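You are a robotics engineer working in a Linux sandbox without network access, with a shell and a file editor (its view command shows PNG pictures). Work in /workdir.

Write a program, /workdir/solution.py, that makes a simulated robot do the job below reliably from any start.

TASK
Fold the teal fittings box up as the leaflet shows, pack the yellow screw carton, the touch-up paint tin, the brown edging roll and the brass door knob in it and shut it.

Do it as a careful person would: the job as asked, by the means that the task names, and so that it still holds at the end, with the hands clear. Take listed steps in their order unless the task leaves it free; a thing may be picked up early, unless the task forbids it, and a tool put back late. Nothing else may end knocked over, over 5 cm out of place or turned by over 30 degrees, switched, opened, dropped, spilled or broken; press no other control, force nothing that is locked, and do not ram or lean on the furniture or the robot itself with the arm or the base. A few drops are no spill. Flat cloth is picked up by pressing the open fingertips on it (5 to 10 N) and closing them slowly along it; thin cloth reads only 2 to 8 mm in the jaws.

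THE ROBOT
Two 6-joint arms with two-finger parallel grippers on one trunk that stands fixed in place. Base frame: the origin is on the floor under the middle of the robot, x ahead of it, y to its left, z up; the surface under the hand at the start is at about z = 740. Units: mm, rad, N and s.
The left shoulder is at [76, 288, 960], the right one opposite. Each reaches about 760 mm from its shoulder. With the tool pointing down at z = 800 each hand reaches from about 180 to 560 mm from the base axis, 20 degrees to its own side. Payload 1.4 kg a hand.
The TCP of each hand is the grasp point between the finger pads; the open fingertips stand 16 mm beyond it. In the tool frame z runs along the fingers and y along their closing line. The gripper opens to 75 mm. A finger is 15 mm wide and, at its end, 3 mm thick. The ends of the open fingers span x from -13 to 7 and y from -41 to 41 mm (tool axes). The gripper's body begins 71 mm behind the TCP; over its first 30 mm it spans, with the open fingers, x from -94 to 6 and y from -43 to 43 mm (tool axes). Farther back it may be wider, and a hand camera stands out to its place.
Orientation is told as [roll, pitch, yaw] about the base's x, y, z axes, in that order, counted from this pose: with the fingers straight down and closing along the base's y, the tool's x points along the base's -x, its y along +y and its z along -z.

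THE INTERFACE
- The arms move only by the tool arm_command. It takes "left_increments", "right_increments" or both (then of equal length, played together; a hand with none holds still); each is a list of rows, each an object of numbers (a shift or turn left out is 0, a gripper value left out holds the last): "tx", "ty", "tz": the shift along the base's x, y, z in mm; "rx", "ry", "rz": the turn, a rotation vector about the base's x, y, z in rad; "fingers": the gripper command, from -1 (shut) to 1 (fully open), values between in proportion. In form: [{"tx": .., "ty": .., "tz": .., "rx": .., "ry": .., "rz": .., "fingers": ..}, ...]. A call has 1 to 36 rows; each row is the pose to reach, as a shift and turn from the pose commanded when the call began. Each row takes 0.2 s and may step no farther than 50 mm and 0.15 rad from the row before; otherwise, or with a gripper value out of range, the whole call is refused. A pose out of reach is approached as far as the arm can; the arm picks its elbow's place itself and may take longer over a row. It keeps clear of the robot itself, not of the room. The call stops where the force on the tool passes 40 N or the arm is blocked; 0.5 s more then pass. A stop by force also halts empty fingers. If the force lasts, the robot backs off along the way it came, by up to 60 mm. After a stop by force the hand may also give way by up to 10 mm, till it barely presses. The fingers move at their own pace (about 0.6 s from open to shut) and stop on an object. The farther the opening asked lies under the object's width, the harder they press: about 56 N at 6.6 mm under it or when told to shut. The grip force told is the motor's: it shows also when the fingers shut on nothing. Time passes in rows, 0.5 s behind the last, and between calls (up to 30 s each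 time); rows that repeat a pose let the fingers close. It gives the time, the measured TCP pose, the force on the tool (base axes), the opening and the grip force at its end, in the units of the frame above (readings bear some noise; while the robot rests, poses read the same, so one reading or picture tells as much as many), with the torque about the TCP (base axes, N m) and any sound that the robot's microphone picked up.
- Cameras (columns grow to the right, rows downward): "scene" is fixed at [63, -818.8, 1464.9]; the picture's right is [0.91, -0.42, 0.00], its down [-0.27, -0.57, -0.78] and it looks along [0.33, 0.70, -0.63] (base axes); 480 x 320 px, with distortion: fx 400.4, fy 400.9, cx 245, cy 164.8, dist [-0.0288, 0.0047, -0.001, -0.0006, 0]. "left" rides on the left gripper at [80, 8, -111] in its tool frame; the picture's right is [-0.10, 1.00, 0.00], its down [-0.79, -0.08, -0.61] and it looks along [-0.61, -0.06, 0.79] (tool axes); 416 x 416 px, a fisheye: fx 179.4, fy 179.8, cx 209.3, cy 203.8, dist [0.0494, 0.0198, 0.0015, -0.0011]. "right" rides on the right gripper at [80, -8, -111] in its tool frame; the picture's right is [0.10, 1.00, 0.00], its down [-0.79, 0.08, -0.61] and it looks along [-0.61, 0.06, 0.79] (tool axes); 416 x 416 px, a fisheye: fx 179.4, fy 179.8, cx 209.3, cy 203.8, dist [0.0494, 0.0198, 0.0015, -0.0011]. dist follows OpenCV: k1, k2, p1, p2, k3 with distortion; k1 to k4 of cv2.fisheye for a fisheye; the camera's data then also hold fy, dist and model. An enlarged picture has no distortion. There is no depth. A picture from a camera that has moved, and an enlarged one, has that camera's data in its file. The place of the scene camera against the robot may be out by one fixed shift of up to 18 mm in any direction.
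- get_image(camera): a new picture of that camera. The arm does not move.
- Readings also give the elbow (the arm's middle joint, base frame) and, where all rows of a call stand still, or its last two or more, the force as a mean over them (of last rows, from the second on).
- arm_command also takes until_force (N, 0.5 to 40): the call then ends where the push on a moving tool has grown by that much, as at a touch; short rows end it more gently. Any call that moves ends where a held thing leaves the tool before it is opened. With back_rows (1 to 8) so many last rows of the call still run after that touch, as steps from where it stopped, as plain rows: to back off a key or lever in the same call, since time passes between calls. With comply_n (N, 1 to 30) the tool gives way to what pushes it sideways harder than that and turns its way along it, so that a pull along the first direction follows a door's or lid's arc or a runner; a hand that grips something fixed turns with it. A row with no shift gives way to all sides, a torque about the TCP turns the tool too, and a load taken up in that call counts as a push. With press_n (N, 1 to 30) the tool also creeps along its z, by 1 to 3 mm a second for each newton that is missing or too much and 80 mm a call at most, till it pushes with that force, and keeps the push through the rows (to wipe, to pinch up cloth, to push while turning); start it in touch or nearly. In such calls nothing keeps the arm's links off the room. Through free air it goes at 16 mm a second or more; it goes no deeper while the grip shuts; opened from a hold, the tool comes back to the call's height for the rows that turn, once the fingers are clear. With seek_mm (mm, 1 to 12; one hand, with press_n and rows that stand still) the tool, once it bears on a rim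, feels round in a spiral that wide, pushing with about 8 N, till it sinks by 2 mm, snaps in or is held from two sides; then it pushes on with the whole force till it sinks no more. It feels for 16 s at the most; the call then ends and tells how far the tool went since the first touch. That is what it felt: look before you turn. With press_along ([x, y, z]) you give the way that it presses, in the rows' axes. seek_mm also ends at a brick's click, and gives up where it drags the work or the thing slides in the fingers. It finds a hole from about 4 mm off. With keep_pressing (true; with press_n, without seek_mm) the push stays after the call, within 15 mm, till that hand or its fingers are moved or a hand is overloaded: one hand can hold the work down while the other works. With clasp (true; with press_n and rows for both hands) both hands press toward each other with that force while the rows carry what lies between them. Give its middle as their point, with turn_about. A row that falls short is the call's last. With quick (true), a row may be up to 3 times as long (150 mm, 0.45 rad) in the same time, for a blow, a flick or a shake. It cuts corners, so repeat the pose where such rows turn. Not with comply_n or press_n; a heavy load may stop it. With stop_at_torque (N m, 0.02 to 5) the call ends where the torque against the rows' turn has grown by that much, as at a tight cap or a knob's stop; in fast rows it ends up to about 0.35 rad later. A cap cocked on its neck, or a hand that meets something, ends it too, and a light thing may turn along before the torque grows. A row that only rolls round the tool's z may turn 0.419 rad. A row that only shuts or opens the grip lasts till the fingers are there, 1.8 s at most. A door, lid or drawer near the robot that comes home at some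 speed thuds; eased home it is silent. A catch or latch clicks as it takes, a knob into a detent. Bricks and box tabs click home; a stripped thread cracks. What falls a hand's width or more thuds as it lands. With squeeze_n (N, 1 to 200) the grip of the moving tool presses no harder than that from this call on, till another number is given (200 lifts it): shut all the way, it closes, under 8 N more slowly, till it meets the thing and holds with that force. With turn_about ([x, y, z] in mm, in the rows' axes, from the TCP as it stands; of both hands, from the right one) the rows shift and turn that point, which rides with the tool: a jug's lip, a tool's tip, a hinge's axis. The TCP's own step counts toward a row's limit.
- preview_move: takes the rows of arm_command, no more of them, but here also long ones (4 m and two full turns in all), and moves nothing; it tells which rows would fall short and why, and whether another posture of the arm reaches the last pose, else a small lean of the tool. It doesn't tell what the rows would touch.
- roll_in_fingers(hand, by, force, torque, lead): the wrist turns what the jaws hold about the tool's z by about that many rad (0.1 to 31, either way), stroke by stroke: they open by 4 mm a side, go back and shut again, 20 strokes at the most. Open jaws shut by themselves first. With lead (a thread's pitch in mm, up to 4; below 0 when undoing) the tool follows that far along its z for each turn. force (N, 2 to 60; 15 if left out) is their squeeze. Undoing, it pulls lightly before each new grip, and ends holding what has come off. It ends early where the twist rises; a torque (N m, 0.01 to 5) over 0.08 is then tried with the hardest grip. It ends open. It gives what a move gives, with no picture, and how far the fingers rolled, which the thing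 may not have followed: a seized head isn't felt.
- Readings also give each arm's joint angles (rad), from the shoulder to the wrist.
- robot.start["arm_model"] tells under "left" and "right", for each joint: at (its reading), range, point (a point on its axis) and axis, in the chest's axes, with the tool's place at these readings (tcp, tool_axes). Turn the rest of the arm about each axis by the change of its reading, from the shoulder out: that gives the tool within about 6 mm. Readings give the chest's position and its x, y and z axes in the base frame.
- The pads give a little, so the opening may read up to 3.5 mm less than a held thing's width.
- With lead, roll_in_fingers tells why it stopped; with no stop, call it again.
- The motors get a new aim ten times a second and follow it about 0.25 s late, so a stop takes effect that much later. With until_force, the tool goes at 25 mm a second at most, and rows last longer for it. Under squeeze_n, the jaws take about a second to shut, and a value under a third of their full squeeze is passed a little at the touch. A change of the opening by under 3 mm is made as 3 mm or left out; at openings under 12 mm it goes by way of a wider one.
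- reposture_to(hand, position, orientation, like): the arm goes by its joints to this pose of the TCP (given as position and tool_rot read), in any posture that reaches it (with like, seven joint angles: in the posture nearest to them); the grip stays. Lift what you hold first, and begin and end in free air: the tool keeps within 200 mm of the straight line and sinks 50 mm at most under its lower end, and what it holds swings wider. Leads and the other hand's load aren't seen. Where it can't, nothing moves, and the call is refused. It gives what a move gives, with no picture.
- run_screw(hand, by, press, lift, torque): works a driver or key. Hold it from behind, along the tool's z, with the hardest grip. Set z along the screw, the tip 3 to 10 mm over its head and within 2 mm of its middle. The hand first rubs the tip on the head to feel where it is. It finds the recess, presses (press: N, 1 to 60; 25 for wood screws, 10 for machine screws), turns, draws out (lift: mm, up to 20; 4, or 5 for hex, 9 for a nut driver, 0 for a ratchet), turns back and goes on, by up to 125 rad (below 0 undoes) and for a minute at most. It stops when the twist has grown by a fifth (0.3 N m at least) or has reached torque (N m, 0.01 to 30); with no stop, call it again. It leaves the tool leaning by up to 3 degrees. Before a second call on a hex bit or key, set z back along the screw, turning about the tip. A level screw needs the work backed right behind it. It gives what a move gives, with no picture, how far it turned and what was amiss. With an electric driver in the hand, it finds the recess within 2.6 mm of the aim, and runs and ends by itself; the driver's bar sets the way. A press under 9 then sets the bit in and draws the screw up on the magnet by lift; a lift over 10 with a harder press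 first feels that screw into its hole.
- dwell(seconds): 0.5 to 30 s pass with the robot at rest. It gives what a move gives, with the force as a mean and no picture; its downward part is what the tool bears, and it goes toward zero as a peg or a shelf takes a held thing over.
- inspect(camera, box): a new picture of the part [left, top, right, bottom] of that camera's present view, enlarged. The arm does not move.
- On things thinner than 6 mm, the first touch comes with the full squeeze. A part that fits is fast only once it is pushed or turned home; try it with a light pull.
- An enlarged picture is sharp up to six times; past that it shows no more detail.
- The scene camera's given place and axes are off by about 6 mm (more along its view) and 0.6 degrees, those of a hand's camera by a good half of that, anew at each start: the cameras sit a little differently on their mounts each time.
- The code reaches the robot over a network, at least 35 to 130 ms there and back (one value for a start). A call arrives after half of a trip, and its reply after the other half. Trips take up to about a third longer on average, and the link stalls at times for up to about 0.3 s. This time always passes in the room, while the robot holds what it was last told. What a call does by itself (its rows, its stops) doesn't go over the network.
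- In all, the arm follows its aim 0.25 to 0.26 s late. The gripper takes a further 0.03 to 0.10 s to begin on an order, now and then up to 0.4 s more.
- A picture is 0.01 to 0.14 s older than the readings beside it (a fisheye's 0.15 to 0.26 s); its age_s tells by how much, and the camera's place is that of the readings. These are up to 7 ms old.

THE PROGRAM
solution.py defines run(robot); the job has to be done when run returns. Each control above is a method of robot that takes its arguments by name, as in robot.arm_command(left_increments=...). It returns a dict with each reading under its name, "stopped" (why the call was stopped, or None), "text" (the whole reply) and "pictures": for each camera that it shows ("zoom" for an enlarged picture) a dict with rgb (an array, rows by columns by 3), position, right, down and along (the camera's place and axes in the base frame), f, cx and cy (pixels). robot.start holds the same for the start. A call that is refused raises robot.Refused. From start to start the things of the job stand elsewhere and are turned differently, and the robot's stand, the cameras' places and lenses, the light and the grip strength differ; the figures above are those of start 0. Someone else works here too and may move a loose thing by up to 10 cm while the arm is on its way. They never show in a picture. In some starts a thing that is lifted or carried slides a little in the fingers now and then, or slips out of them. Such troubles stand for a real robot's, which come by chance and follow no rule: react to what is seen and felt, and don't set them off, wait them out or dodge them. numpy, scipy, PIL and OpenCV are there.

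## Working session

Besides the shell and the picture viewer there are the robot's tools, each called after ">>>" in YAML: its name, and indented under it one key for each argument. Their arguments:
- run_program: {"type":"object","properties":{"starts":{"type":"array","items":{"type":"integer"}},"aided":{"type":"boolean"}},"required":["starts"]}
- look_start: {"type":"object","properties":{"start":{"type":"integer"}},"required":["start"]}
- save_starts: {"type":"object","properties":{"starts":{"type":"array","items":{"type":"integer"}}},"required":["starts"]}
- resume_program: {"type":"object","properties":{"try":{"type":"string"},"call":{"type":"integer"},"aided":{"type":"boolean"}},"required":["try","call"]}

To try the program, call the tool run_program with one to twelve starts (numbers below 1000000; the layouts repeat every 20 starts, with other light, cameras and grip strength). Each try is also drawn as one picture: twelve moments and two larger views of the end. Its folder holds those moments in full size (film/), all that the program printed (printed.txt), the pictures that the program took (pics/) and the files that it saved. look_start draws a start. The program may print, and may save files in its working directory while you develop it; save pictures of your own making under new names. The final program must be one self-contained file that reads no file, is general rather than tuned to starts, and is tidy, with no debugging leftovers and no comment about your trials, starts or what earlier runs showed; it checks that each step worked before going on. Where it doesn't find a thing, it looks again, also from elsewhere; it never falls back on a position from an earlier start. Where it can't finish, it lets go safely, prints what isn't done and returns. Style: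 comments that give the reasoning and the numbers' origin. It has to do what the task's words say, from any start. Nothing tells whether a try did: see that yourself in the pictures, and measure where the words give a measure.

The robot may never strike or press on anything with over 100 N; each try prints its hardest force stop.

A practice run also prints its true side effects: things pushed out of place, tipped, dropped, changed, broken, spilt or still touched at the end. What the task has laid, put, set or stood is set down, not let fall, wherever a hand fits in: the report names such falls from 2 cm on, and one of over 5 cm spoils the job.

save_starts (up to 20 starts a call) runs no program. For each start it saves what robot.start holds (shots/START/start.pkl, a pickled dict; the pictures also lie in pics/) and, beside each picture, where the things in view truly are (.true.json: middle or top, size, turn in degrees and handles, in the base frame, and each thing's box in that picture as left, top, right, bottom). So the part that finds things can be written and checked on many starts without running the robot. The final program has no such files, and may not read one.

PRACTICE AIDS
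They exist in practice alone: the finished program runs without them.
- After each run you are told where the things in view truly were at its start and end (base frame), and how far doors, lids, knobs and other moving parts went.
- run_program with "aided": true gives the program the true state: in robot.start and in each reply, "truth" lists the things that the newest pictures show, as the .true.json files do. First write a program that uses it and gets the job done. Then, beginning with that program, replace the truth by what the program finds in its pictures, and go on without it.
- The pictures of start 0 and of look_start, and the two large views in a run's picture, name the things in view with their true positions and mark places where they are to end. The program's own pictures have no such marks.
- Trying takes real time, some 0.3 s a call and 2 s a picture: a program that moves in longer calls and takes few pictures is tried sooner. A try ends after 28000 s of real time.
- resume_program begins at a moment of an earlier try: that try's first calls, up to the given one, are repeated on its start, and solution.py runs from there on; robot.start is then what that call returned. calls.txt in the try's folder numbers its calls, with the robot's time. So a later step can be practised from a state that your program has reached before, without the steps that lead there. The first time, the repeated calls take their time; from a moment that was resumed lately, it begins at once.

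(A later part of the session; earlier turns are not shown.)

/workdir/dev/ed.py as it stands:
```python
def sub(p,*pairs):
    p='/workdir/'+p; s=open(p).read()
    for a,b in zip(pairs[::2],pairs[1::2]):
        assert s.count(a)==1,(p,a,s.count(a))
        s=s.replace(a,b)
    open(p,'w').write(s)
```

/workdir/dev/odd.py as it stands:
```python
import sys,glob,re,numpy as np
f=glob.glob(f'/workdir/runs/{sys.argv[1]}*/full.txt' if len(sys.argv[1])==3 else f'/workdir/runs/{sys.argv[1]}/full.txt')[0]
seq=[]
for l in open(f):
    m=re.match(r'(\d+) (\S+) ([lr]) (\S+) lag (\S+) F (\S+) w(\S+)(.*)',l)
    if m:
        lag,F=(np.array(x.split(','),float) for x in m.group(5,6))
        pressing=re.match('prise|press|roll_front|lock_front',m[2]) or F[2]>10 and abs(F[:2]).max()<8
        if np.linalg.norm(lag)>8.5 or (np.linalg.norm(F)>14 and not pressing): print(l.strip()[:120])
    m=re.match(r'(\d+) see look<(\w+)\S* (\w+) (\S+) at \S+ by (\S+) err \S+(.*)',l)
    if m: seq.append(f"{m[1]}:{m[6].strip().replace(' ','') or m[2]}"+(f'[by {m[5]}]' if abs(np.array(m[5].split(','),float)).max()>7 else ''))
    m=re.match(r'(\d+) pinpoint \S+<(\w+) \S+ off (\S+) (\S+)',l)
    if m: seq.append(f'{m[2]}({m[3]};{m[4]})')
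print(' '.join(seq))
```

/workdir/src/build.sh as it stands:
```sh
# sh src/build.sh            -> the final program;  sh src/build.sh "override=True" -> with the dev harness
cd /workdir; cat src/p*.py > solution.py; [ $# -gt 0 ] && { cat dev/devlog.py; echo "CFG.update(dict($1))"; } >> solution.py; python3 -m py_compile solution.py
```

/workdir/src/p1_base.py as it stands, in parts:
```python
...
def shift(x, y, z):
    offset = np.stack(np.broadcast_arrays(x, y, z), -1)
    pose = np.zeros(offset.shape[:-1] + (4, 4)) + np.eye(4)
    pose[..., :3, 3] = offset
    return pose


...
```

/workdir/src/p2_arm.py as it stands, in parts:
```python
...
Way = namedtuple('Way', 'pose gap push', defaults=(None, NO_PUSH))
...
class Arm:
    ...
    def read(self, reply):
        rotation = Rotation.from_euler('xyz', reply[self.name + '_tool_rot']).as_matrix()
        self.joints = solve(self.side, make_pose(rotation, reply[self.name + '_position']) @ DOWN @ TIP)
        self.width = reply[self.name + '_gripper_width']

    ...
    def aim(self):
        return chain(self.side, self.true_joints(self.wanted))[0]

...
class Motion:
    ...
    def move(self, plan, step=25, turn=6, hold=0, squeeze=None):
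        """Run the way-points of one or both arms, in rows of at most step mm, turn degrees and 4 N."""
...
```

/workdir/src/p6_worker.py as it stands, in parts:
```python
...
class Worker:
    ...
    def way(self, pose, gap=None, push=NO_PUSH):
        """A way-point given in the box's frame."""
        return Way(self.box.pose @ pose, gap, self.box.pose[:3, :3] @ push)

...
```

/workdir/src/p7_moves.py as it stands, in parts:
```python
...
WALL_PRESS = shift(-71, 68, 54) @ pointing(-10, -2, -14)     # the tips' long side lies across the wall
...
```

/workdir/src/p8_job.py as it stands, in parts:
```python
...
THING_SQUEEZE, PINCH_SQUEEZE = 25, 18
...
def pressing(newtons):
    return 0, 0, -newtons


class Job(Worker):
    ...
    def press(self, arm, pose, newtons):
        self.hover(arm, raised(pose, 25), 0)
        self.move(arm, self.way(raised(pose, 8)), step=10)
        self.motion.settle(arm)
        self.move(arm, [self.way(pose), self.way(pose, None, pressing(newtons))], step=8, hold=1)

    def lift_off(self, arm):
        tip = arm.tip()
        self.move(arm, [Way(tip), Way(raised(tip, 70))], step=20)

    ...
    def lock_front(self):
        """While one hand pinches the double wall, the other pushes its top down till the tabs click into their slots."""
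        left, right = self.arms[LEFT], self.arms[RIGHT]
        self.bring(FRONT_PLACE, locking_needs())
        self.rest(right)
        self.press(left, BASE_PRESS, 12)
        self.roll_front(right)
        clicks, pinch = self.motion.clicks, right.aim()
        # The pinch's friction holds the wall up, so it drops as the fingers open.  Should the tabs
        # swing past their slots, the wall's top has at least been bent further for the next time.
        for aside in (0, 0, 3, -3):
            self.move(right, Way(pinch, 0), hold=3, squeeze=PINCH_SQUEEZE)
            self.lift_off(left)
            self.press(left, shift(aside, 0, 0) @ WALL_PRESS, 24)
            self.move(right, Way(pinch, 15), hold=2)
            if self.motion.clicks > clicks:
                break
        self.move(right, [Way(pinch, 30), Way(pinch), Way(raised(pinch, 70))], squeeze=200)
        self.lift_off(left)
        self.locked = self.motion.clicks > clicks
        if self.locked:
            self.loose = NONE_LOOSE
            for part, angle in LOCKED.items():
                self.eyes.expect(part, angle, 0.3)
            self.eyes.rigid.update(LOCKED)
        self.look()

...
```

```bash
cd /workdir; ls runs | tail -5; cat runs/068*/printed.txt | tail -20; cat runs/067*/printed.txt | tail -20
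```

```text
064_start2
065_start2
066_start2
067_start2
068_start2
rolled 90.6 55.6 123.0 b6.69 w8.7 g 25.6 Fl [-0.3, 1.6, 16.3] clicks 0
pressed 90.5 59.9 119.6 b6.16 w8.7 g 23.8 Fl [-0.6, -0.5, 27.3] clicks 0
open 11 89.5 70.0 105.0 b10.55 w12.2 g 10.6 Fl [1.0, 0.8, 27.9] clicks 0
open 15 89.5 70.4 104.6 b10.57 w15.2 g 0.1 Fl [0.0, 0.6, 26.9] clicks 0
press 8 89.4 70.3 104.5 b10.74 w15.2 g 0.1 Fl [-1.2, 2.8, 12.1] clicks 0
open 9.5 90.1 67.5 112.4 b6.19 w9.1 g 3.1 Fl [-2.6, 3.0, 14.3] clicks 0
press 24 90.0 81.0 99.4 b6.17 w9.5 g 4.1 Fl [0.6, 1.0, 27.0] clicks 2
halted
calls 341 real 129 sim 627.1 {'arm_c': '24,123', 'get_i': '3,5'} truth fw90.0 wt81.0 iw99.4 bw-0.0 lid-0.1 flap0.0 ls88.9 lfe89.6 lbe85.9 lw0.9 rs88.9 rfe89.7 rbe86.4 rw0.9
rolled 90.6 57.6 121.7 w8.4 Fl [-0.4, 1.6, 18.5] clicks 0
pressed 90.5 59.6 119.9 w8.4 Fl [1.5, -0.7, 27.0] clicks 0
open 15 89.5 70.1 105.0 w15.6 Fl [1.5, 0.5, 27.4] clicks 0
shut 18 89.9 69.4 109.2 w9.5 Fl [0.9, 0.5, 27.7] clicks 0
open 15 89.7 70.1 108.1 w14.4 Fl [0.8, 1.1, 27.3] clicks 0
shut 5 90.0 71.3 108.8 w8.7 Fl [0.2, 0.0, 26.0] clicks 0
shut 8 89.9 71.4 108.7 w8.7 Fl [-0.2, 0.3, 25.7] clicks 0
shut 4 89.9 71.5 108.6 w8.7 Fl [0.0, 1.3, 26.1] clicks 0
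shut 2 89.9 71.6 108.5 w8.7 Fl [0.5, 0.4, 26.8] clicks 0
open 15 89.7 70.1 108.1 w14.8 Fl [0.4, 1.2, 27.9] clicks 0
nudge -3 89.8 69.8 108.4 w14.8 Fl [0.3, 1.1, 26.6] clicks 0
nudge -6 89.8 69.8 108.4 w15.2 Fl [1.2, -0.1, 26.4] clicks 0
nudge -9 89.8 69.7 108.4 w15.2 Fl [0.6, -0.1, 25.4] clicks 0
nudge 0 89.8 70.0 108.1 w14.8 Fl [0.5, 0.6, 26.3] clicks 0
press 29 89.8 70.0 108.0 w14.8 Fl [1.2, -0.3, 30.2] clicks 0
press 33 89.8 70.2 107.8 w14.8 Fl [0.3, 0.4, 34.7] clicks 0
shut 10 89.8 69.8 108.3 w10.6 Fl [-0.3, 0.4, 33.6] clicks 0
open 15 89.8 70.1 108.0 w14.4 Fl [0.7, 0.0, 33.3] clicks 0
halted
calls 354 real 158 sim 649.8 {'arm_c': '36,150', 'get_i': '3,5', 'repos': '1,2'} truth fw89.8 wt70.1 iw108.0 bw-0.0 lid-0.1 flap0.0 ls88.5 lfe89.6 lbe85.9 lw0.9 rs88.5 rfe89.6 rbe86.4 rw0.9
```

```bash
cd /workdir; cat dev/ed.py; python3 - <<'E'
exec(open('dev/ed.py').read())
sub('src/p8_job.py','''        clicks, pinch = self.motion.clicks, right.aim()
        # The pinch's friction holds the wall up, so it drops as the fingers open.  Should the tabs
        # swing past their slots, the wall's top has at least been bent further for the next time.
        for aside in (0, 0, 3, -3):
            self.move(right, Way(pinch, 0), hold=3, squeeze=PINCH_SQUEEZE)
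            self.lift_off(left)
            self.press(left, shift(aside, 0, 0) @ WALL_PRESS, 24)
            self.move(right, Way(pinch, 15), hold=2)
            if self.motion.clicks > clicks:
                break
''','''        clicks, pinch, thickness = self.motion.clicks, right.aim(), right.width
        self.lift_off(left)
        self.press(left, WALL_PRESS, 24)
        # The pinch's friction holds the wall up, so it drops as the fingers open.  Should the tabs swing
        # past their slots, the fingers close again, but with so much play that they only guide the wall.
        self.move(right, Way(pinch, 15), hold=2)
        for play in (0.8, 0.2, 1.3, -0.4):
            if self.motion.clicks > clicks:
                break
            for newtons, gap in ((8, thickness + play), (24, 15)):
                self.move(left, self.way(WALL_PRESS, None, pressing(newtons)), hold=2)
                self.move(right, Way(pinch, gap), hold=2)
''')
E
sh src/build.sh "override=False,troubles=6,verbose=True,resume=('065',314)"
```

```text
def sub(p,*pairs):
    p='/workdir/'+p; s=open(p).read()
    for a,b in zip(pairs[::2],pairs[1::2]):
        assert s.count(a)==1,(p,a,s.count(a))
        s=s.replace(a,b)
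    open(p,'w').write(s)
```

```bash
cd /workdir; nproc; cat dev/dry2.py | head -70; (for s in 0 2 3 7 8 12 14 15 16 17; do python3 dev/dry2.py $s; done > /tmp/dry.txt 2>&1 &)
```

```text
2
"""dry run of the real program on logged rooms, ideal robot and perception"""
exec(open('dev/rep.py').read()); exec(open('dev/fake.py').read())
D=pickle.load(open('/tmp/D.pkl','rb'))
VERB=len(sys.argv)>1
class Dry(Job):
    def survey(s):
        V,E=D[s.run]; H=[v for i,v in enumerate(V[:24]) if i%12<5]
        for a in s.arms.values(): s.motion.get_in_step(a)
        s.eyes.expect_place(E.box.place,1); s.room.chart(H,E.box); s.room.charted=True
        for a in s.arms.values(): s.rest(a)
        return H
    def look(s,slack=8): s.loose=NONE_LOOSE; s.pics+=3
    def find_box(s): pass
    def picture(s,arm): s.pics+=1; return None
    def sighting(s,name,view,near): return 2,np.array(near,float)
    def glance(s,arm): s.pics+=1
    def grip_card(s,arm,pose): s.move(arm,s.way(pose,0),step=5,hold=4)
    def choose(s,ch,place=None,beside=None,things=None):
        o,r=Job.choose(s,ch,place,beside,things)
        if place is None: s.rat.append((round(r),s.what[-20:],o.choice))
        return o,r
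    def bring(s,*a,**k):
        p=s.box.place.copy(); Job.bring(s,*a,**k)
        if norm(p-s.box.place)>1: s.moves.append(s.what.replace('folding the ','')[:12]+str(s.box.place.round().astype(int).tolist()))
    def until(s,what,*a): s.what=what; Job.until(s,what,*a)
def watch(tr,gaps):
    j=J[0]; B={k:balls(k,tr[k],40) for k in tr}
    for k in tr:
        if any(sys._getframe(i).f_code.co_name in('prise','press','lift_off') for i in range(4,8)) or not j.room.charted or norm(tr[k][0,:3,3]-tr[k][-1,:3,3])<1e-6: continue
        c=j.room.clearance(k,tr[k],30).min()
        if c<-8: j.warn.append((j.what[-16:],k,'room',round(c)))
        g=gap_between(B[k][0][:,6:],B[k][1][6:],j.box.points(moved_by(j.loose.creases) if j.loose else ()),0).min()
        if g<-2:
            P=j.box.points(moved_by(j.loose.creases) if j.loose else ()); d=norm(B[k][0][:,6:,None]-P)-B[k][1][6:,None]; a,b,c=np.unravel_index(d.argmin(),d.shape)
            j.warn.append((j.what[-16:],k,'card',round(g),f'{sys._getframe(4).f_code.co_name}/{sys._getframe(7).f_code.co_name} row {a}/{len(d)} ball {b+6} at {apply(np.linalg.inv(j.box.pose),P[c]).round()}'))
    g=gap_between(B[1][0],B[1][1],*B[-1][:2]).min()
    if g<3: j.warn.append((j.what[-16:],'arms',round(g)))
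_call=Motion.call
def call(s,name,**kw):
    r=_call(s,name,**kw); j=J[0]
    for a in s.arms.values():
        if a.gap==0 and kw.get('squeeze_n')==25 and a.name+'_increments' in kw: a.fw=[t.width for n,t in THINGS.items() if n in j.what][0]
        if a.gap==0 and kw.get('squeeze_n') in (11,13): a.fw=60
        if a.gap==0 and kw.get('squeeze_n')==18: a.fw=13
        if a.gap>0: a.fw=None
        if getattr(a,'fw',None): a.width=a.fw
    if 'locking' in j.what: s.clicks+=1
    return r
Motion.call=call; Eyes.admit=lambda s,v:None
_pin=pinpoint
def pinpoint(mark,view,near,floor=0): return _pin(mark,view,near,floor) if view else (np.array(near,float),1)
for run in ['039_start'+a for a in sys.argv[1:]] or D:
    st=pickle.load(open(f'runs/{run}/log.pkl','rb'))[0]; r=Fake(st); j=Dry(r); J=[j]; j.run=run; j.rat=[]; j.moves=[]; j.warn=[]; j.pics=0; j.what=''; r.watch=watch; t0=time.time()
    j.eyes.state[17:]=0; j.eyes.publish(); FRICTION[:]=0
    try:
        for s in j.steps(): j.until(*s)
    except GiveUp as e: print('GIVEUP',e)
    print(run[4:],'calls',r.n,'pics',j.pics,'t',round(r.s['t']),'cpu',round(time.time()-t0),*j.moves)
    print('   low',[x for x in j.rat if x[0]<(12 if VERB else 3)]); print('   warn',*sorted(set(j.warn),key=str)[:6],sep='\n     ')
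    if VERB: print(j.room.things)
```

>>> resume_program:
  try: "065_start2"
  call: 314
  aided: true

```text
start 2: the program ran to its end; ended at 1149 s after 313 calls; force stops 0; side effects: none; picture: runs/069_start2/film.png
truly, at the start (base frame, mm): teal fittings box middle [326.0, 55.0, 741.0], turned -76.0 degrees; yellow screw carton middle [374.0, 353.0, 752.0], turned 126.0 degrees; teal fittings box inside top [328.0, 55.0, 743.0], turned -76.0 degrees; touch-up paint tin middle [319.0, 249.0, 755.0], turned 159.0 degrees; brown edging roll middle [223.0, -197.0, 751.0], turned -22.0 degrees; brass door knob middle [489.0, -233.0, 753.0], turned -134.0 degrees; teal fittings box right side middle [356.0, -62.0, 741.0], turned to 0.0 degrees (shut 90.0, open 0.0); teal fittings box right front ear middle [257.0, -87.0, 741.0], turned to -0.0 degrees (shut 90.0, open 0.0); teal fittings box right back ear middle [453.0, -37.0, 741.0], turned to 0.0 degrees (shut 90.0, open 0.0); teal fittings box front wall middle [228.0, 30.0, 741.0], turned to -0.0 degrees (shut 90.0, open 0.0); teal fittings box left side middle [296.0, 172.0, 741.0], turned to 0.0 degrees (shut 90.0, open 0.0); teal fittings box left back ear middle [393.0, 196.0, 741.0], turned to 0.0 degrees (shut 90.0, open 0.0); teal fittings box wall top middle [202.0, 23.0, 741.0], turned to -0.0 degrees (shut 90.0, open 0.0); teal fittings box inner wall middle [176.0, 16.0, 741.0], turned to 0.0 degrees (shut 90.0, open 0.0); teal fittings box back wall middle [424.0, 79.0, 741.0], turned to -0.0 degrees (shut 90.0, open 0.0); teal fittings box left front ear middle [197.0, 146.0, 741.0], turned to -0.0 degrees (shut 90.0, open 0.0)
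truly, at the end (base frame, mm): teal fittings box middle [391.0, -15.0, 741.0], turned -44.0 degrees; brown edging roll middle [447.0, -16.0, 754.0], turned 3.0 degrees; fittings box leaflet middle [650.0, -311.0, 873.0], turned -89.0 degrees; teal fittings box wall top middle [340.0, -68.0, 790.0], turned to 82.6 degrees (shut 90.0, open 0.0); teal fittings box front wall middle [338.0, -71.0, 766.0], turned to 89.4 degrees (shut 90.0, open 0.0); pin-on hinge middle [379.0, -805.0, 759.0], turned -90.0 degrees; teal fittings box inner wall middle [342.0, -66.0, 767.0], turned to 96.5 degrees (shut 90.0, open 0.0); teal fittings box lid flap middle [346.0, -62.0, 778.0], turned to 89.3 degrees (shut 90.0, open 0.0); teal fittings box left lid wing middle [326.0, 51.0, 775.0], turned to 87.7 degrees (shut 90.0, open 0.0); teal fittings box left side middle [321.0, 52.0, 766.0], turned to 89.5 degrees (shut 90.0, open 0.0); teal fittings box right side middle [461.0, -83.0, 766.0], turned to 89.5 degrees (shut 90.0, open 0.0); teal fittings box right lid wing middle [460.0, -77.0, 775.0], turned to 87.7 degrees (shut 90.0, open 0.0); teal fittings box back wall middle [445.0, 41.0, 766.0], turned to 87.1 degrees (shut 90.0, open 0.0); teal fittings box lid middle [396.0, -10.0, 793.0], turned to 89.7 degrees (shut 90.0, open 0.0)
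truly, parts that move: teal fittings box right side turns from 90 (shut) to 0 (open) degrees: 0 at the start, 0 to 89.5 on the way, 89.5 at the end; teal fittings box right front ear turns from 90 (shut) to 0 (open) degrees: -0 at the start, -0 to 90.9 on the way, 89.6 at the end; teal fittings box right back ear turns from 90 (shut) to 0 (open) degrees: 0 at the start, 0 to 87.7 on the way, 86.7 at the end; teal fittings box front wall turns from 90 (shut) to 0 (open) degrees: -0 at the start, -0 to 90.6 on the way, 89.4 at the end; teal fittings box left side turns from 90 (shut) to 0 (open) degrees: 0 at the start, 0 to 89.5 on the way, 89.5 at the end; teal fittings box left back ear turns from 90 (shut) to 0 (open) degrees: 0 at the start, 0 to 90 on the way, 89.4 at the end; teal fittings box wall top turns from 90 (shut) to 0 (open) degrees: -0 at the start, -0 to 83.3 on the way, 82.6 at the end; teal fittings box inner wall turns from 90 (shut) to 0 (open) degrees: 0 at the start, 0 to 124.7 on the way, 96.5 at the end
338 !! lock_front<form_front<stepped ['stopped in row 3 (right hand): the held thing left the tool; the comma']
340 !! lock_front<form_front<stepped ['heard: click, click']
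513 see look<raise_panel<stepped OK 536,0 at 291,-117,45 by -0,0,-0 err -6,1,1 flap 53/46.1*
515 see glance<hover<fold OK 192,0 at 292,-118,45 by 1,-1,0 err -5,-0,1 flap 52/46.1*
627 see look<shut<stepped OK 465,1 at 383,-13,46 by -1,-1,0 err -8,2,0 bw 85/87.1 lid 92/89.7 lbe 82/89.4*
The box is folded, packed and shut.
calls 627 real 1102 sim 1148.5 {'arm_c': '211,779', 'get_i': '76,91', 'inspe': '20,13', 'repos': '2,2', 'dwell': '4,159'} truth fw89.4 wt82.6 iw96.5 bw87.1 lid89.7 flap89.3 ls89.5 lfe89.6 lbe89.4 lw87.7 rs89.5 rfe89.6 rbe86.7 rw87.7
```

View /workdir/runs/069_start2/film.png

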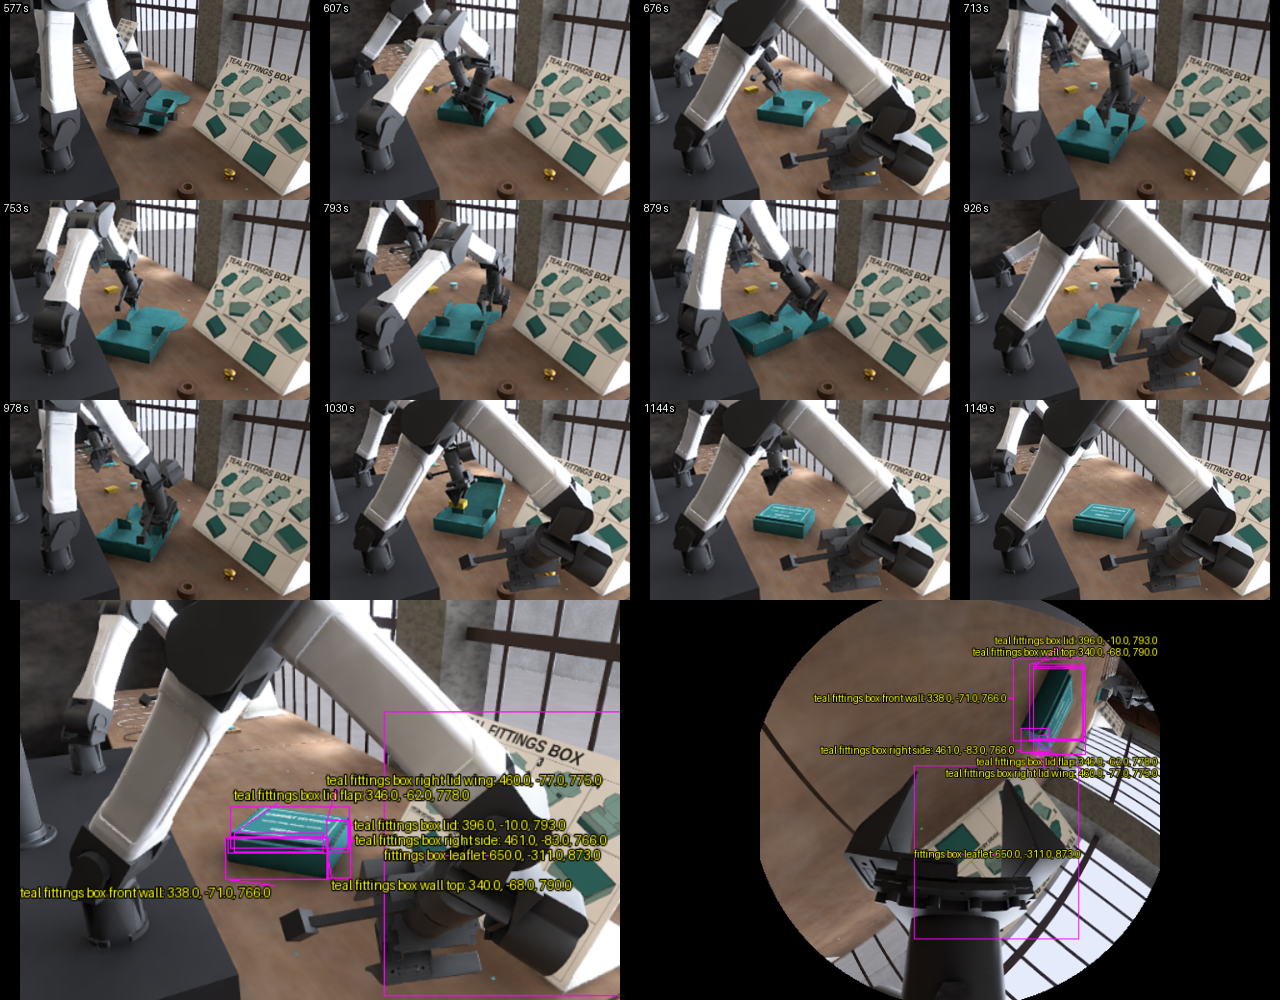

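```bash
cd /workdir; cat /tmp/dry.txt | cut -c1-330; python3 dev/odd.py 069 | cut -c1-200 | head -50
```

```text
start0 calls 329 pics 165 t 685 cpu 64 left side up[380, 30, 0] left front e[415, 0, 13] right front [400, 60, -13] locking the [460, 30, 38] left wing in[290, -120, 45] right wing i[275, 0, 38] packing the [385, -10, 45]
   low [(10, 'aising the back wall', (1, -30))]
   warn
     ('g the front wall', 1, 'card', -7, 'send/press row 3/6 ball 6 at [56. 99. 33.]')
     ('he right wing in', -1, 'card', -8, 'send/prise row 0/15 ball 8 at [216.   0.   2.]')
     ('he right wing in', -1, 'card', -8, 'send/prise row 0/6 ball 18 at [ 55. -97.  50.]')
     ('he right wing in', -1, 'card', -8, 'send/prise row 2/8 ball 18 at [ 55. -97.  50.]')
     ('he right wing in', -1, 'card', -9, 'send/prise row 0/15 ball 6 at [136. -16.   2.]')
     ('he right wing in', -1, 'card', -9, 'send/prise row 2/5 ball 6 at [136. -16.   2.]')
{}
start2 calls 337 pics 169 t 719 cpu 74 right side u[380, 60, 8] right front [385, 90, -6] locking the [445, 60, 38] left wing in[290, -120, 45] right wing i[290, -90, 45] right wing i[260, -60, 15] flap in[290, -120, 45] raising the [385, -10, 45]
   low [(8, 'he left front ear in', (-1, np.float64(100.0), 30)), (10, 'cking the front wall', (1, 30)), (11, 'ng the right wing in', (-1, 22)), (8, 'ng the right wing in', (-1, 38, 16)), (6, 'ng the right wing in', (-1, 38, 16)), (5, 'folding the flap in', (1, 22)), (9, 'folding the flap in', (1, 22))]
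   warn
     ('ding the flap in', 1, 'card', -6, 'send/prise row 2/5 ball 9 at [152.   0.   2.]')
     ('ding the flap in', 1, 'card', -6, 'send/prise row 2/8 ball 7 at [216.  64.   2.]')
     ('ding the flap in', 1, 'card', -6, 'send/prise row 3/16 ball 7 at [152.  80.   2.]')
     ('ding the flap in', 1, 'card', -6, 'send/prise row 3/8 ball 7 at [216.  64.   2.]')
     ('ding the flap in', 1, 'card', -7, 'send/prise row 4/16 ball 7 at [168.  80.   2.]')
     ('ding the flap in', 1, 'card', -8, 'send/prise row 2/6 ball 7 at [200.  64.   2.]')
{}
start3 calls 305 pics 150 t 640 cpu 44 right front [415, 0, -13] locking the [460, 30, 38] left wing in[305, -90, 45] packing the [385, -10, 45]
   low []
   warn
     ('ding the flap in', 1, 'card', -6, 'send/prise row 0/14 ball 9 at [168. -32.   2.]')
     ('ding the flap in', 1, 'card', -6, 'send/prise row 4/5 ball 9 at [168. -32.   2.]')
     ('ding the flap in', 1, 'room', -13)
     ('g the front wall', 1, 'card', -7, 'send/press row 3/6 ball 6 at [56. 99. 33.]')
     ('he right wing in', -1, 'card', -10, 'send/prise row 1/15 ball 7 at [120. -80.   2.]')
     ('he right wing in', -1, 'card', -11, 'send/prise row 6/7 ball 18 at [ 47. -97.  50.]')
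{}
start7 calls 324 pics 164 t 678 cpu 63 left front e[415, 0, 13] right front [400, 60, -6] locking the [460, 60, 30] left wing in[290, -120, 45] right wing i[260, -90, 15] flap in[290, -120, 45] raising the [385, -10, 45]
   low [(6, 'ing the left side up', (1, 32, 16)), (9, 'ng the right wing in', (-1, 22)), (8, 'ng the right wing in', (-1, 38, 16)), (6, 'ng the right wing in', (-1, 38, 16))]
   warn
     ('ding the flap in', 1, 'card', -5, 'send/prise row 0/14 ball 9 at [168. -32.   2.]')
     ('ding the flap in', 1, 'card', -6, 'send/prise row 3/5 ball 7 at [184.  48.   2.]')
     ('ding the flap in', 1, 'room', -14)
     ('g the front wall', 1, 'card', -6, 'send/press row 3/6 ball 6 at [56. 99. 33.]')
     ('he right side up', 1, 'card', -3, 'send/prise row 0/15 ball 6 at [-24.  16.   2.]')
     ('he right side up', 1, 'card', -3, 'send/prise row 4/5 ball 6 at [-24.  16.   2.]')
{}
start8 calls 309 pics 154 t 653 cpu 51 left front e[415, 0, 20] right front [385, 90, -6] locking the [460, 30, 38] left wing in[290, -120, 45] raising the [385, -10, 45]
   low []
   warn
     ('ding the flap in', 1, 'card', -5, 'send/prise row 0/14 ball 9 at [168. -32.   2.]')
     ('ding the flap in', 1, 'card', -6, 'send/prise row 3/5 ball 7 at [184.  48.   2.]')
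     ('ding the flap in', 1, 'room', -14)
     ('g the front wall', 1, 'card', -7, 'send/press row 3/6 ball 6 at [56. 99. 33.]')
     ('he right side up', 1, 'card', -4, 'send/prise row 0/15 ball 6 at [-56.   0.   2.]')
     ('he right side up', 1, 'card', -4, 'send/prise row 4/5 ball 6 at [-56.   0.   2.]')
{}
start12 calls 323 pics 157 t 685 cpu 58 left side up[380, 0, 0] locking the [460, 30, 38] left wing in[350, -120, 45] right wing i[350, -150, 45] shutting the[385, -10, 45]
   low [(10, 'the left back ear in', (1, np.float64(90.0), np.float64(0.0))), (10, 'he right back ear in', (-1, np.float64(90.0), np.float64(0.0))), (5, 'ng the right wing in', (-1, 44, 0)), (6, 'ng the right wing in', (-1, 38, 16)), (7, 'folding the flap in', (1, 38, 0))]
   warn
     ('ding the flap in', 1, 'card', -10, 'send/prise row 2/7 ball 7 at [216.  80.   2.]')
     ('ding the flap in', 1, 'card', -6, 'send/prise row 2/8 ball 7 at [232.  80.   2.]')
     ('ding the flap in', 1, 'card', -7, 'send/prise row 0/5 ball 13 at [168.  93.  21.]')
     ('ding the flap in', 1, 'card', -8, 'send/prise row 2/6 ball 7 at [216.  80.   2.]')
     ('ding the flap in', 1, 'card', -8, 'send/prise row 6/15 ball 6 at [250.  92.   2.]')
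     ('ding the flap in', 1, 'card', -8, 'send/prise row 6/16 ball 9 at [168.  16.   2.]')
{}
start14 calls 310 pics 152 t 643 cpu 48 right front [385, 30, -13] locking the [460, 30, 38] left wing in[335, -120, 45] shutting the[385, -10, 45]
   low [(11, 'e right front ear in', (1, np.float64(110.0), 15)), (8, 'ng the right wing in', (-1, 38, 0)), (6, 'acking the paint tin', array([[ -0. ,   1. ,   0. , -27. ],
       [  0.9,   0. ,  -0.3,  40. ],
       [ -0.3,   0. ,  -0.9,  12.5],
       [  0. ,   0. ,   0. ,   1. ]]))]
   warn
     ('ding the flap in', 1, 'card', -6, 'send/prise row 0/15 ball 6 at [232.  64.   2.]')
     ('ding the flap in', 1, 'card', -6, 'send/prise row 0/15 ball 6 at [248.  64.   2.]')
     ('ding the flap in', 1, 'card', -6, 'send/prise row 4/5 ball 6 at [232.  64.   2.]')
     ('ding the flap in', 1, 'card', -8, 'send/prise row 4/6 ball 6 at [268.  66.   2.]')
     ('ding the flap in', 1, 'card', -8, 'send/prise row 4/7 ball 7 at [200.  64.   2.]')
     ('ding the flap in', 1, 'room', -23)
{}
start15 calls 308 pics 151 t 640 cpu 48 left side up[380, 0, 0] locking the [460, 30, 38] left wing in[290, -90, 45] packing the [385, -10, 45]
   low [(11, 'ng the right side up', (-1, 25, 0)), (10, 'the left back ear in', (1, np.float64(90.0), np.float64(0.0))), (10, 'he right back ear in', (-1, np.float64(90.0), np.float64(0.0))), (5, 'aising the back wall', (1, -30))]
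   warn
     ('ding the flap in', 1, 'card', -3, 'send/prise row 0/14 ball 9 at [168. -48.   2.]')
     ('ding the flap in', 1, 'card', -3, 'send/prise row 3/5 ball 9 at [184. -48.   2.]')
     ('ding the flap in', 1, 'room', -10)
     ('g the front wall', 1, 'card', -7, 'send/press row 3/6 ball 6 at [56. 99. 33.]')
     ('he right wing in', -1, 'card', -10, 'send/prise row 0/15 ball 8 at [216. -16.   2.]')
     ('he right wing in', -1, 'card', -10, 'send/prise row 2/5 ball 7 at [120. -80.   2.]')
{}
start16 calls 307 pics 154 t 638 cpu 50 left front e[400, 30, 20] right front [400, 120, -6] locking the [460, 30, 38] left wing in[290, -120, 45] raising the [385, -10, 45]
   low [(7, 'ng the right side up', (-1, 44, 0))]
   warn
     ('ding the flap in', 1, 'card', -5, 'send/prise row 0/14 ball 9 at [168. -32.   2.]')
     ('ding the flap in', 1, 'card', -6, 'send/prise row 3/5 ball 7 at [184.  48.   2.]')
     ('ding the flap in', 1, 'room', -14)
     ('g the front wall', 1, 'card', -7, 'send/press row 3/6 ball 6 at [56. 99. 33.]')
     ('he right side up', 1, 'card', -4, 'send/prise row 4/6 ball 7 at [-56. -80.   2.]')
     ('he right side up', 1, 'card', -5, 'send/prise row 1/15 ball 6 at [-56.  16.   2.]')
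{}
start17 calls 316 pics 153 t 655 cpu 52 left side up[380, 0, 0] locking the [460, 30, 38] left wing in[305, -60, 45] packing the [385, -10, 45]
   low [(-9, ' the door knob aside', (-1, 0)), (10, 'the left back ear in', (1, np.float64(90.0), np.float64(0.0))), (10, 'he right back ear in', (-1, np.float64(90.0), np.float64(0.0)))]
   warn
     ('ding the flap in', 1, 'card', -4, 'send/prise row 0/14 ball 9 at [168. -48.   2.]')
     ('ding the flap in', 1, 'card', -4, 'send/prise row 4/5 ball 9 at [168. -48.   2.]')
     ('ding the flap in', 1, 'room', -9)
     ('g the front wall', 1, 'card', -7, 'send/press row 3/6 ball 6 at [56. 99. 33.]')
     ('he right wing in', -1, 'card', -10, 'send/prise row 8/16 ball 6 at [120. -16.   2.]')
     ('he right wing in', -1, 'card', -13, 'send/prise row 0/6 ball 18 at [ 31. -97.  50.]')
{}
324 roll_front<lock_front<form_front r -180,-61,42 lag -6,3,-6 F -3,-0,0 w0.0
325 roll_front<lock_front<form_front r -65,-65,61 lag 7,-0,-6 F 11,-1,2 w49.8 fw90.3 wt19.3 iw79.9
328 roll_front<lock_front<form_front r -66,-66,31 lag 5,-1,-11 F 3,2,2 w40.7 fw89.3 wt15.8 iw117.4
335 press<lock_front<form_front l -71,68,54 lag -2,7,-6 F -0,0,27 w0.0 fw90.5 wt60.3 iw119.2
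336 lock_front<form_front<stepped l -71,68,54 lag -2,7,-7 F 1,1,28 w0.0 fw89.4 wt70.4 iw104.0
340 lock_front<form_front<stepped l -71,68,54 lag -2,7,-9 F 0,2,26 w0.0 fw90.2 wt82.0 iw97.7
341 lock_front<form_front<stepped l -71,68,54 lag -2,7,-9 F -1,0,26 w0.0 fw90.2 wt82.3 iw96.8
342 lock_front<form_front<stepped l -71,68,54 lag -2,7,-9 F 1,0,26 w0.0 fw90.3 wt83.0 iw96.1
378 grip_card<crease<fold l 189,110,22 lag 6,-4,5 F 2,-1,-3 w1.9 lw46.8
422 prise<raise_panel<stepped r 205,-95,14 lag -3,1,-8 F -0,-4,22 w63.5 rw29.2
432 prise<raise_panel<stepped r 205,-96,11 lag -3,-0,-8 F 1,-4,20 w63.5 rw29.7
616 tuck_flap<shut<stepped r -59,-50,76 lag -7,-1,-7 F -5,-1,0 w0.0 lid70.5
346:lock_front 359:lw11/10.9 372:lw24/24.6 384:lw47/46.0 393:bring 406:lw90/87.0 414:bring 426:rw9/8.9 437:rw23/22.5 445:bring 457:rw49/46.1 469:rw87/87.1 477:bring 489:flap9/8.3 501:flap23/22.0 513:f
```

```bash
cd /workdir; grep -h "lock_front" runs/059*/full.txt | tail -14 | cut -c1-170; tail -1 runs/059*/printed.txt; grep -h "lock_front" runs/069*/full.txt | tail -16 | cut -c1-170;  grep -h "lock_front" runs/066*/full.txt | tail -9 | cut -c1-170; grep -h "shut\|tuck" runs/069*/full.txt | tail -28 | cut -c1-170
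```

```text
347 roll_front<lock_front<form_front l 34,25,3 lag 0,3,-2 F -2,3,16 w0.0 fw89.9 wt70.6 iw109.5
347 roll_front<lock_front<form_front r -73,-66,11 lag 3,-1,-3 F 4,0,-3 w8.8 fw89.9 wt70.6 iw109.5
348 lock_front<form_front<stepped l 34,25,3 lag 0,3,-2 F 1,3,16 w0.0 fw89.9 wt70.6 iw109.5
348 lock_front<form_front<stepped r -72,-66,11 lag 2,-1,-3 F 0,1,-3 w8.8 fw89.9 wt70.6 iw109.5
349 lift_off<lock_front<form_front l 34,28,71 lag 1,1,-2 F -1,-1,-2 w0.0 fw89.9 wt71.3 iw108.9
352 press<lock_front<form_front l -71,68,62 lag 0,1,1 F 1,-0,2 w0.0 fw89.9 wt71.4 iw108.8
353 press<lock_front<form_front l -71,68,54 lag -1,8,-6 F 0,0,26 w0.0 fw89.9 wt71.8 iw108.4
354 lock_front<form_front<stepped l -71,68,54 lag -0,7,-8 F -0,2,24 w0.0 fw90.1 wt88.6 iw90.6
354 lock_front<form_front<stepped r -72,-65,11 lag 1,-1,-3 F -1,1,-1 w14.7 fw90.1 wt88.6 iw90.6
354 !! lock_front<form_front<stepped ['heard: click, click']
355 lock_front<form_front<stepped l -71,68,54 lag -0,7,-8 F 0,2,25 w0.0 fw90.2 wt89.2 iw89.9
355 lock_front<form_front<stepped r -72,-65,81 lag 1,-2,-2 F -1,0,-3 w29.8 fw90.2 wt89.2 iw89.9
356 lift_off<lock_front<form_front l -71,75,116 lag -1,1,-1 F 1,1,-2 w0.0 fw89.4 wt89.3 iw89.9
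359 see look<lock_front<form_front OK 476,1 at 477,42,38 by -1,0,-0 err 2,18,2
calls 647 real 2055 sim 1227.5 {'repos': '4,4', 'arm_c': '417,1437', 'get_i': '175,232', 'inspe': '40,32', 'dwell': '11,258'} truth fw89.4 wt88.4 iw90.7 bw89.4 lid91.3 flap88.8 ls89.5 lfe89.6 lbe89.5 lw87.7 rs89.5 rfe89.6 rbe87.1 rw87.7
336 lock_front<form_front<stepped l -71,68,54 lag -2,7,-7 F 1,1,28 w0.0 fw89.4 wt70.4 iw104.0
336 lock_front<form_front<stepped r -73,-65,20 lag 0,-1,-2 F 2,-0,-1 w14.8 fw89.4 wt70.4 iw104.0
337 lock_front<form_front<stepped l -71,68,54 lag -1,1,-0 F 1,0,12 w0.0 fw89.2 wt70.3 iw101.7
338 lock_front<form_front<stepped l -71,68,54 lag -2,-1,3 F -0,1,-0 w0.0 fw90.0 wt65.8 iw112.1
338 lock_front<form_front<stepped r -73,-65,20 lag -1,-1,-2 F -7,2,0 w10.3 fw90.0 wt65.8 iw112.1
338 !! lock_front<form_front<stepped ['stopped in row 3 (right hand): the held thing left the tool; the comma']
339 lock_front<form_front<stepped l -71,68,54 lag -1,1,-0 F 1,1,13 w0.0 fw90.0 wt66.3 iw111.9
339 lock_front<form_front<stepped r -73,-65,20 lag 1,-2,-1 F 8,-1,-2 w10.3 fw90.0 wt66.3 iw111.9
340 lock_front<form_front<stepped l -71,68,54 lag -2,7,-9 F 0,2,26 w0.0 fw90.2 wt82.0 iw97.7
340 !! lock_front<form_front<stepped ['heard: click, click']
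341 lock_front<form_front<stepped l -71,68,54 lag -2,7,-9 F -1,0,26 w0.0 fw90.2 wt82.3 iw96.8
341 lock_front<form_front<stepped r -73,-65,20 lag 0,-2,-2 F 2,-0,-0 w14.8 fw90.2 wt82.3 iw96.8
342 lock_front<form_front<stepped l -71,68,54 lag -2,7,-9 F 1,0,26 w0.0 fw90.3 wt83.0 iw96.1
342 lock_front<form_front<stepped r -73,-65,90 lag -1,-3,-1 F -4,1,-2 w30.0 fw90.3 wt83.0 iw96.1
343 lift_off<lock_front<form_front l -73,75,115 lag -1,3,-2 F 1,2,-3 w0.0 fw89.4 wt83.3 iw95.8
346 see look<lock_front<form_front OK 401,7 at 421,64,47 by -2,-1,0 err -9,1,1
400 press<lock_front<form_front l -70,68,62 lag 0,1,-2 F 0,0,2 w0.0 fw89.9 wt71.3 iw108.8
401 press<lock_front<form_front l -71,68,54 lag -0,7,-6 F 0,2,26 w0.0 fw89.9 wt71.6 iw108.6
402 lock_front<form_front<stepped l -71,68,54 lag 0,6,-7 F 2,2,26 w0.0 fw89.8 wt85.8 iw93.3
402 lock_front<form_front<stepped r -72,-65,20 lag 0,-2,-4 F 4,-0,-1 w14.8 fw89.8 wt85.8 iw93.3
402 !! lock_front<form_front<stepped ['heard: click, click']
403 lock_front<form_front<stepped l -71,68,54 lag 0,6,-7 F 2,2,27 w0.0 fw89.8 wt86.5 iw92.6
403 lock_front<form_front<stepped r -72,-65,90 lag -3,-2,-2 F 0,1,-2 w30.0 fw89.8 wt86.5 iw92.6
404 lift_off<lock_front<form_front l -71,74,117 lag -0,-0,0 F 2,-1,-2 w0.0 fw89.4 wt86.7 iw92.5
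407 see look<lock_front<form_front OK 405,6 at 426,36,39 by -1,0,0 err -9,2,1
603 -- shutting the lid 1102.2
605 see glance<hover<shut OK 155,0 at 386,-10,45 by -2,-1,0 err -7,4,1
606 shut<stepped r -80,-9,35 lag -3,-1,-3 F -3,-0,1 w0.0 
608 see glance<hover<shut OK 136,1 at 386,-10,45 by -0,-0,0 err -7,4,1
609 shut<stepped l 1,40,96 lag 2,-3,4 F 1,-0,4 w0.0 bw90.5 lid55.8
610 shut<stepped r -110,-50,85 lag -0,-0,1 F 0,1,-3 w0.0 bw90.5 lid55.9
611 see glance<tuck_flap<shut OK 90,2 at 384,-12,46 by -2,-2,1 err -7,3,0
612 tuck_flap<shut<stepped l -6,40,83 lag 4,-2,3 F 1,3,4 w0.0 bw90.5 lid66.8
612 tuck_flap<shut<stepped r -92,-50,76 lag -1,0,-2 F -3,1,2 w0.0 bw90.5 lid66.8
613 settle<tuck_flap<shut l -6,40,83 lag 2,-2,-2 F 2,5,2 w0.0 bw90.5 lid70.5
614 settle<tuck_flap<shut l -6,40,82 lag 1,-1,-0 F 1,-0,-2 w0.0 bw90.5 lid70.5
615 settle<tuck_flap<shut r -92,-50,75 lag 1,0,0 F -0,1,-3 w0.0 bw90.5 lid70.4
616 tuck_flap<shut<stepped r -59,-50,76 lag -7,-1,-7 F -5,-1,0 w0.0 lid70.5
617 tuck_flap<shut<stepped l -12,40,65 lag 1,-1,1 F 2,0,4 w0.0 lid81.5
617 tuck_flap<shut<stepped r -63,-50,62 lag -6,-0,-5 F 0,0,3 w0.0 lid81.5
618 tuck_flap<shut<stepped r -110,-50,110 lag 1,1,2 F 1,0,-4 w0.0 bw90.5 lid81.6
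619 shut<stepped l -14,40,51 lag 1,-1,-2 F 1,-3,10 w0.0 bw90.5 lid92.2
620 shut<stepped l -14,40,51 lag 1,-1,-1 F 2,3,5 w0.0 bw90.5 lid92.2
621 shut<stepped l -14,40,67 lag -3,5,-5 F 1,-0,-3 w0.0 bw87.1 lid89.7
622 lift_off<shut<stepped l -17,46,131 lag -2,4,-4 F 0,2,-3 w0.0 bw87.1 lid89.7
627 see look<shut<stepped OK 465,1 at 383,-13,46 by -1,-1,0 err -8,2,0 bw 85/87.1 lid 92/89.7 lbe 82/89.4*
```

```bash
cd /workdir; cat src/p3_box.py | head -75; cat src/p1_base.py | sed -n 1,113p | grep -n "def pointing" -A10
```

```text
# ---------------------------------------------------------------- the box

CARD = 3.0
WALL_TOP = 51.1                             # height of the folded walls

# The flat blank as measured: u runs from the middle of the base toward the lid, v to the left.
# A panel hangs on its parent by a crease through a point, and points away from it in a direction.
Panel = namedtuple('Panel', 'parent hinge length outline')


def make_panel(parent, crease, direction, length, outline):
    hinge = shift(*crease, CARD / 2) @ rot(2, direction - 90)   # x along the crease, y outward
    return Panel(parent, hinge, length, np.array(outline, float))


def both_halves(half):
    return half + [(u, -v) for u, v in reversed(half)]


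PANELS = {
    'base': make_panel(None, (0, 0), 0, 0, both_halves([(-76.5, 96.5), (76.5, 96.5)])),
    'front wall': make_panel('base', (-76.5, 0), 180, 48.1, both_halves([(-124.6, 98), (-76.5, 98)])),
    'wall top': make_panel('front wall', (-124.6, 0), 180, 6.6, both_halves([(-131.2, 95), (-124.6, 95)])),
    'inner wall': make_panel('wall top', (-131.2, 0), 180, 47.5, both_halves(
        [(-178.7, 37), (-181.3, 38), (-181.3, 70), (-178.7, 71), (-178.7, 91.2), (-131.2, 93.5)])),
    'back wall': make_panel('base', (76.5, 0), 0, 48.1, both_halves([(76.5, 98), (124.6, 98)])),
    'lid': make_panel('back wall', (124.6, 0), 0, 143.4, both_halves([(124.6, 92), (268, 92)])),
    'flap': make_panel('lid', (268, 0), 0, 38, both_halves([(268, 88), (306, 76)])),
}
for _side, _name in SIDE_NAME.items():
    for _part, _parent, _crease, _direction, _length, _outline in (
            ('side', 'base', (0, 96.5), 90, 48, [(-73.2, 96.5), (-73.2, 144.6), (73.2, 144.6), (73.2, 96.5)]),
            ('front ear', _name + ' side', (-73.2, 122), 180, 60,
             [(-73.2, 99.5), (-133.9, 99.5), (-133.9, 133), (-116, 142.8), (-73.2, 142.8)]),
            ('back ear', _name + ' side', (73.2, 122), 0, 54,
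             [(73.2, 99.5), (127.2, 100), (127.2, 132.5), (108, 142.8), (73.2, 142.8)]),
            ('wing', 'lid', (205, 92), 90, 40,
             [(130, 92), (132.3, 99.5), (140.4, 111.5), (155.3, 123.4), (173, 131.7), (244, 132.3), (259.5, 92)])):
        PANELS[f'{_name} {_part}'] = make_panel(_parent, (_crease[0], _crease[1] * _side), _direction * _side,
                                                _length, np.array(_outline) * [1, _side])
PARTS = list(PANELS)
CREASES = PARTS[1:]
SIDE_NEXT_TO = {LEFT: 'left side', RIGHT: 'right side'}
SIDES = list(SIDE_NEXT_TO.values())
EARS = {side: [f'{name} front ear', f'{name} back ear'] for side, name in SIDE_NAME.items()}
FRONT = ['front wall', 'wall top', 'inner wall']
LID_FLAPS = ['left wing', 'right wing', 'flap']
BACK = ['back wall', 'lid']
FLAT = dict.fromkeys(CREASES, 0)
LOCKED = {**dict.fromkeys(SIDES + [EARS[LEFT][0], EARS[RIGHT][0]], 89.5), **dict(zip(FRONT, (89.5, 85, 94.5)))}


def lineage(part):
    """The part and the panels that it hangs on, down to the base."""
    return [part] + lineage(PANELS[part].parent) if part else []


def moved_by(creases):
    return [part for part in PARTS if set(creases) & set(lineage(part))]


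def sample_blank():
    """A map of the panels at 1 mm, and points along their edges: place, outward normal, panel, cut or crease."""
    labels = np.full((320, 520), -1, np.int16)
    for i, panel in enumerate(PANELS.values()):
        cv2.fillPoly(labels, [np.round((panel.outline + MAP_ORIGIN) * 8).astype(np.int32)], i, shift=3)
    places, normals, owners, cut = [], [], [], []
    for i, (part, panel) in enumerate(PANELS.items()):
        hinges = [p.hinge for name, p in PANELS.items() if p.parent and part in (name, p.parent)]
        for a, b in zip(panel.outline, np.roll(panel.outline, -1, 0)):
            length = norm(b - a)
            normal = unit(b - a) @ [[0, 1], [-1, 0]]
            if cv2.pointPolygonTest(panel.outline.astype(np.float32), ((a + b) / 2 + normal / 2).tolist(), False) > 0:
                normal = -normal
            folded = any(abs((np.array([a, b]) - h[:2, 3]) @ h[:2, 1]).max() < 0.1 for h in hinges)
107:def pointing(heading=0, tilt=0, roll=0):
108-    """Fingers down, their sloped edge facing the heading and the camera behind.
109-
110-    The tips lean toward the heading by tilt and to its left by roll."""
111-    return rot(2, heading) @ rot(0, roll) @ rot(1, -np.asarray(tilt)) @ DOWN
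112-
113-
```

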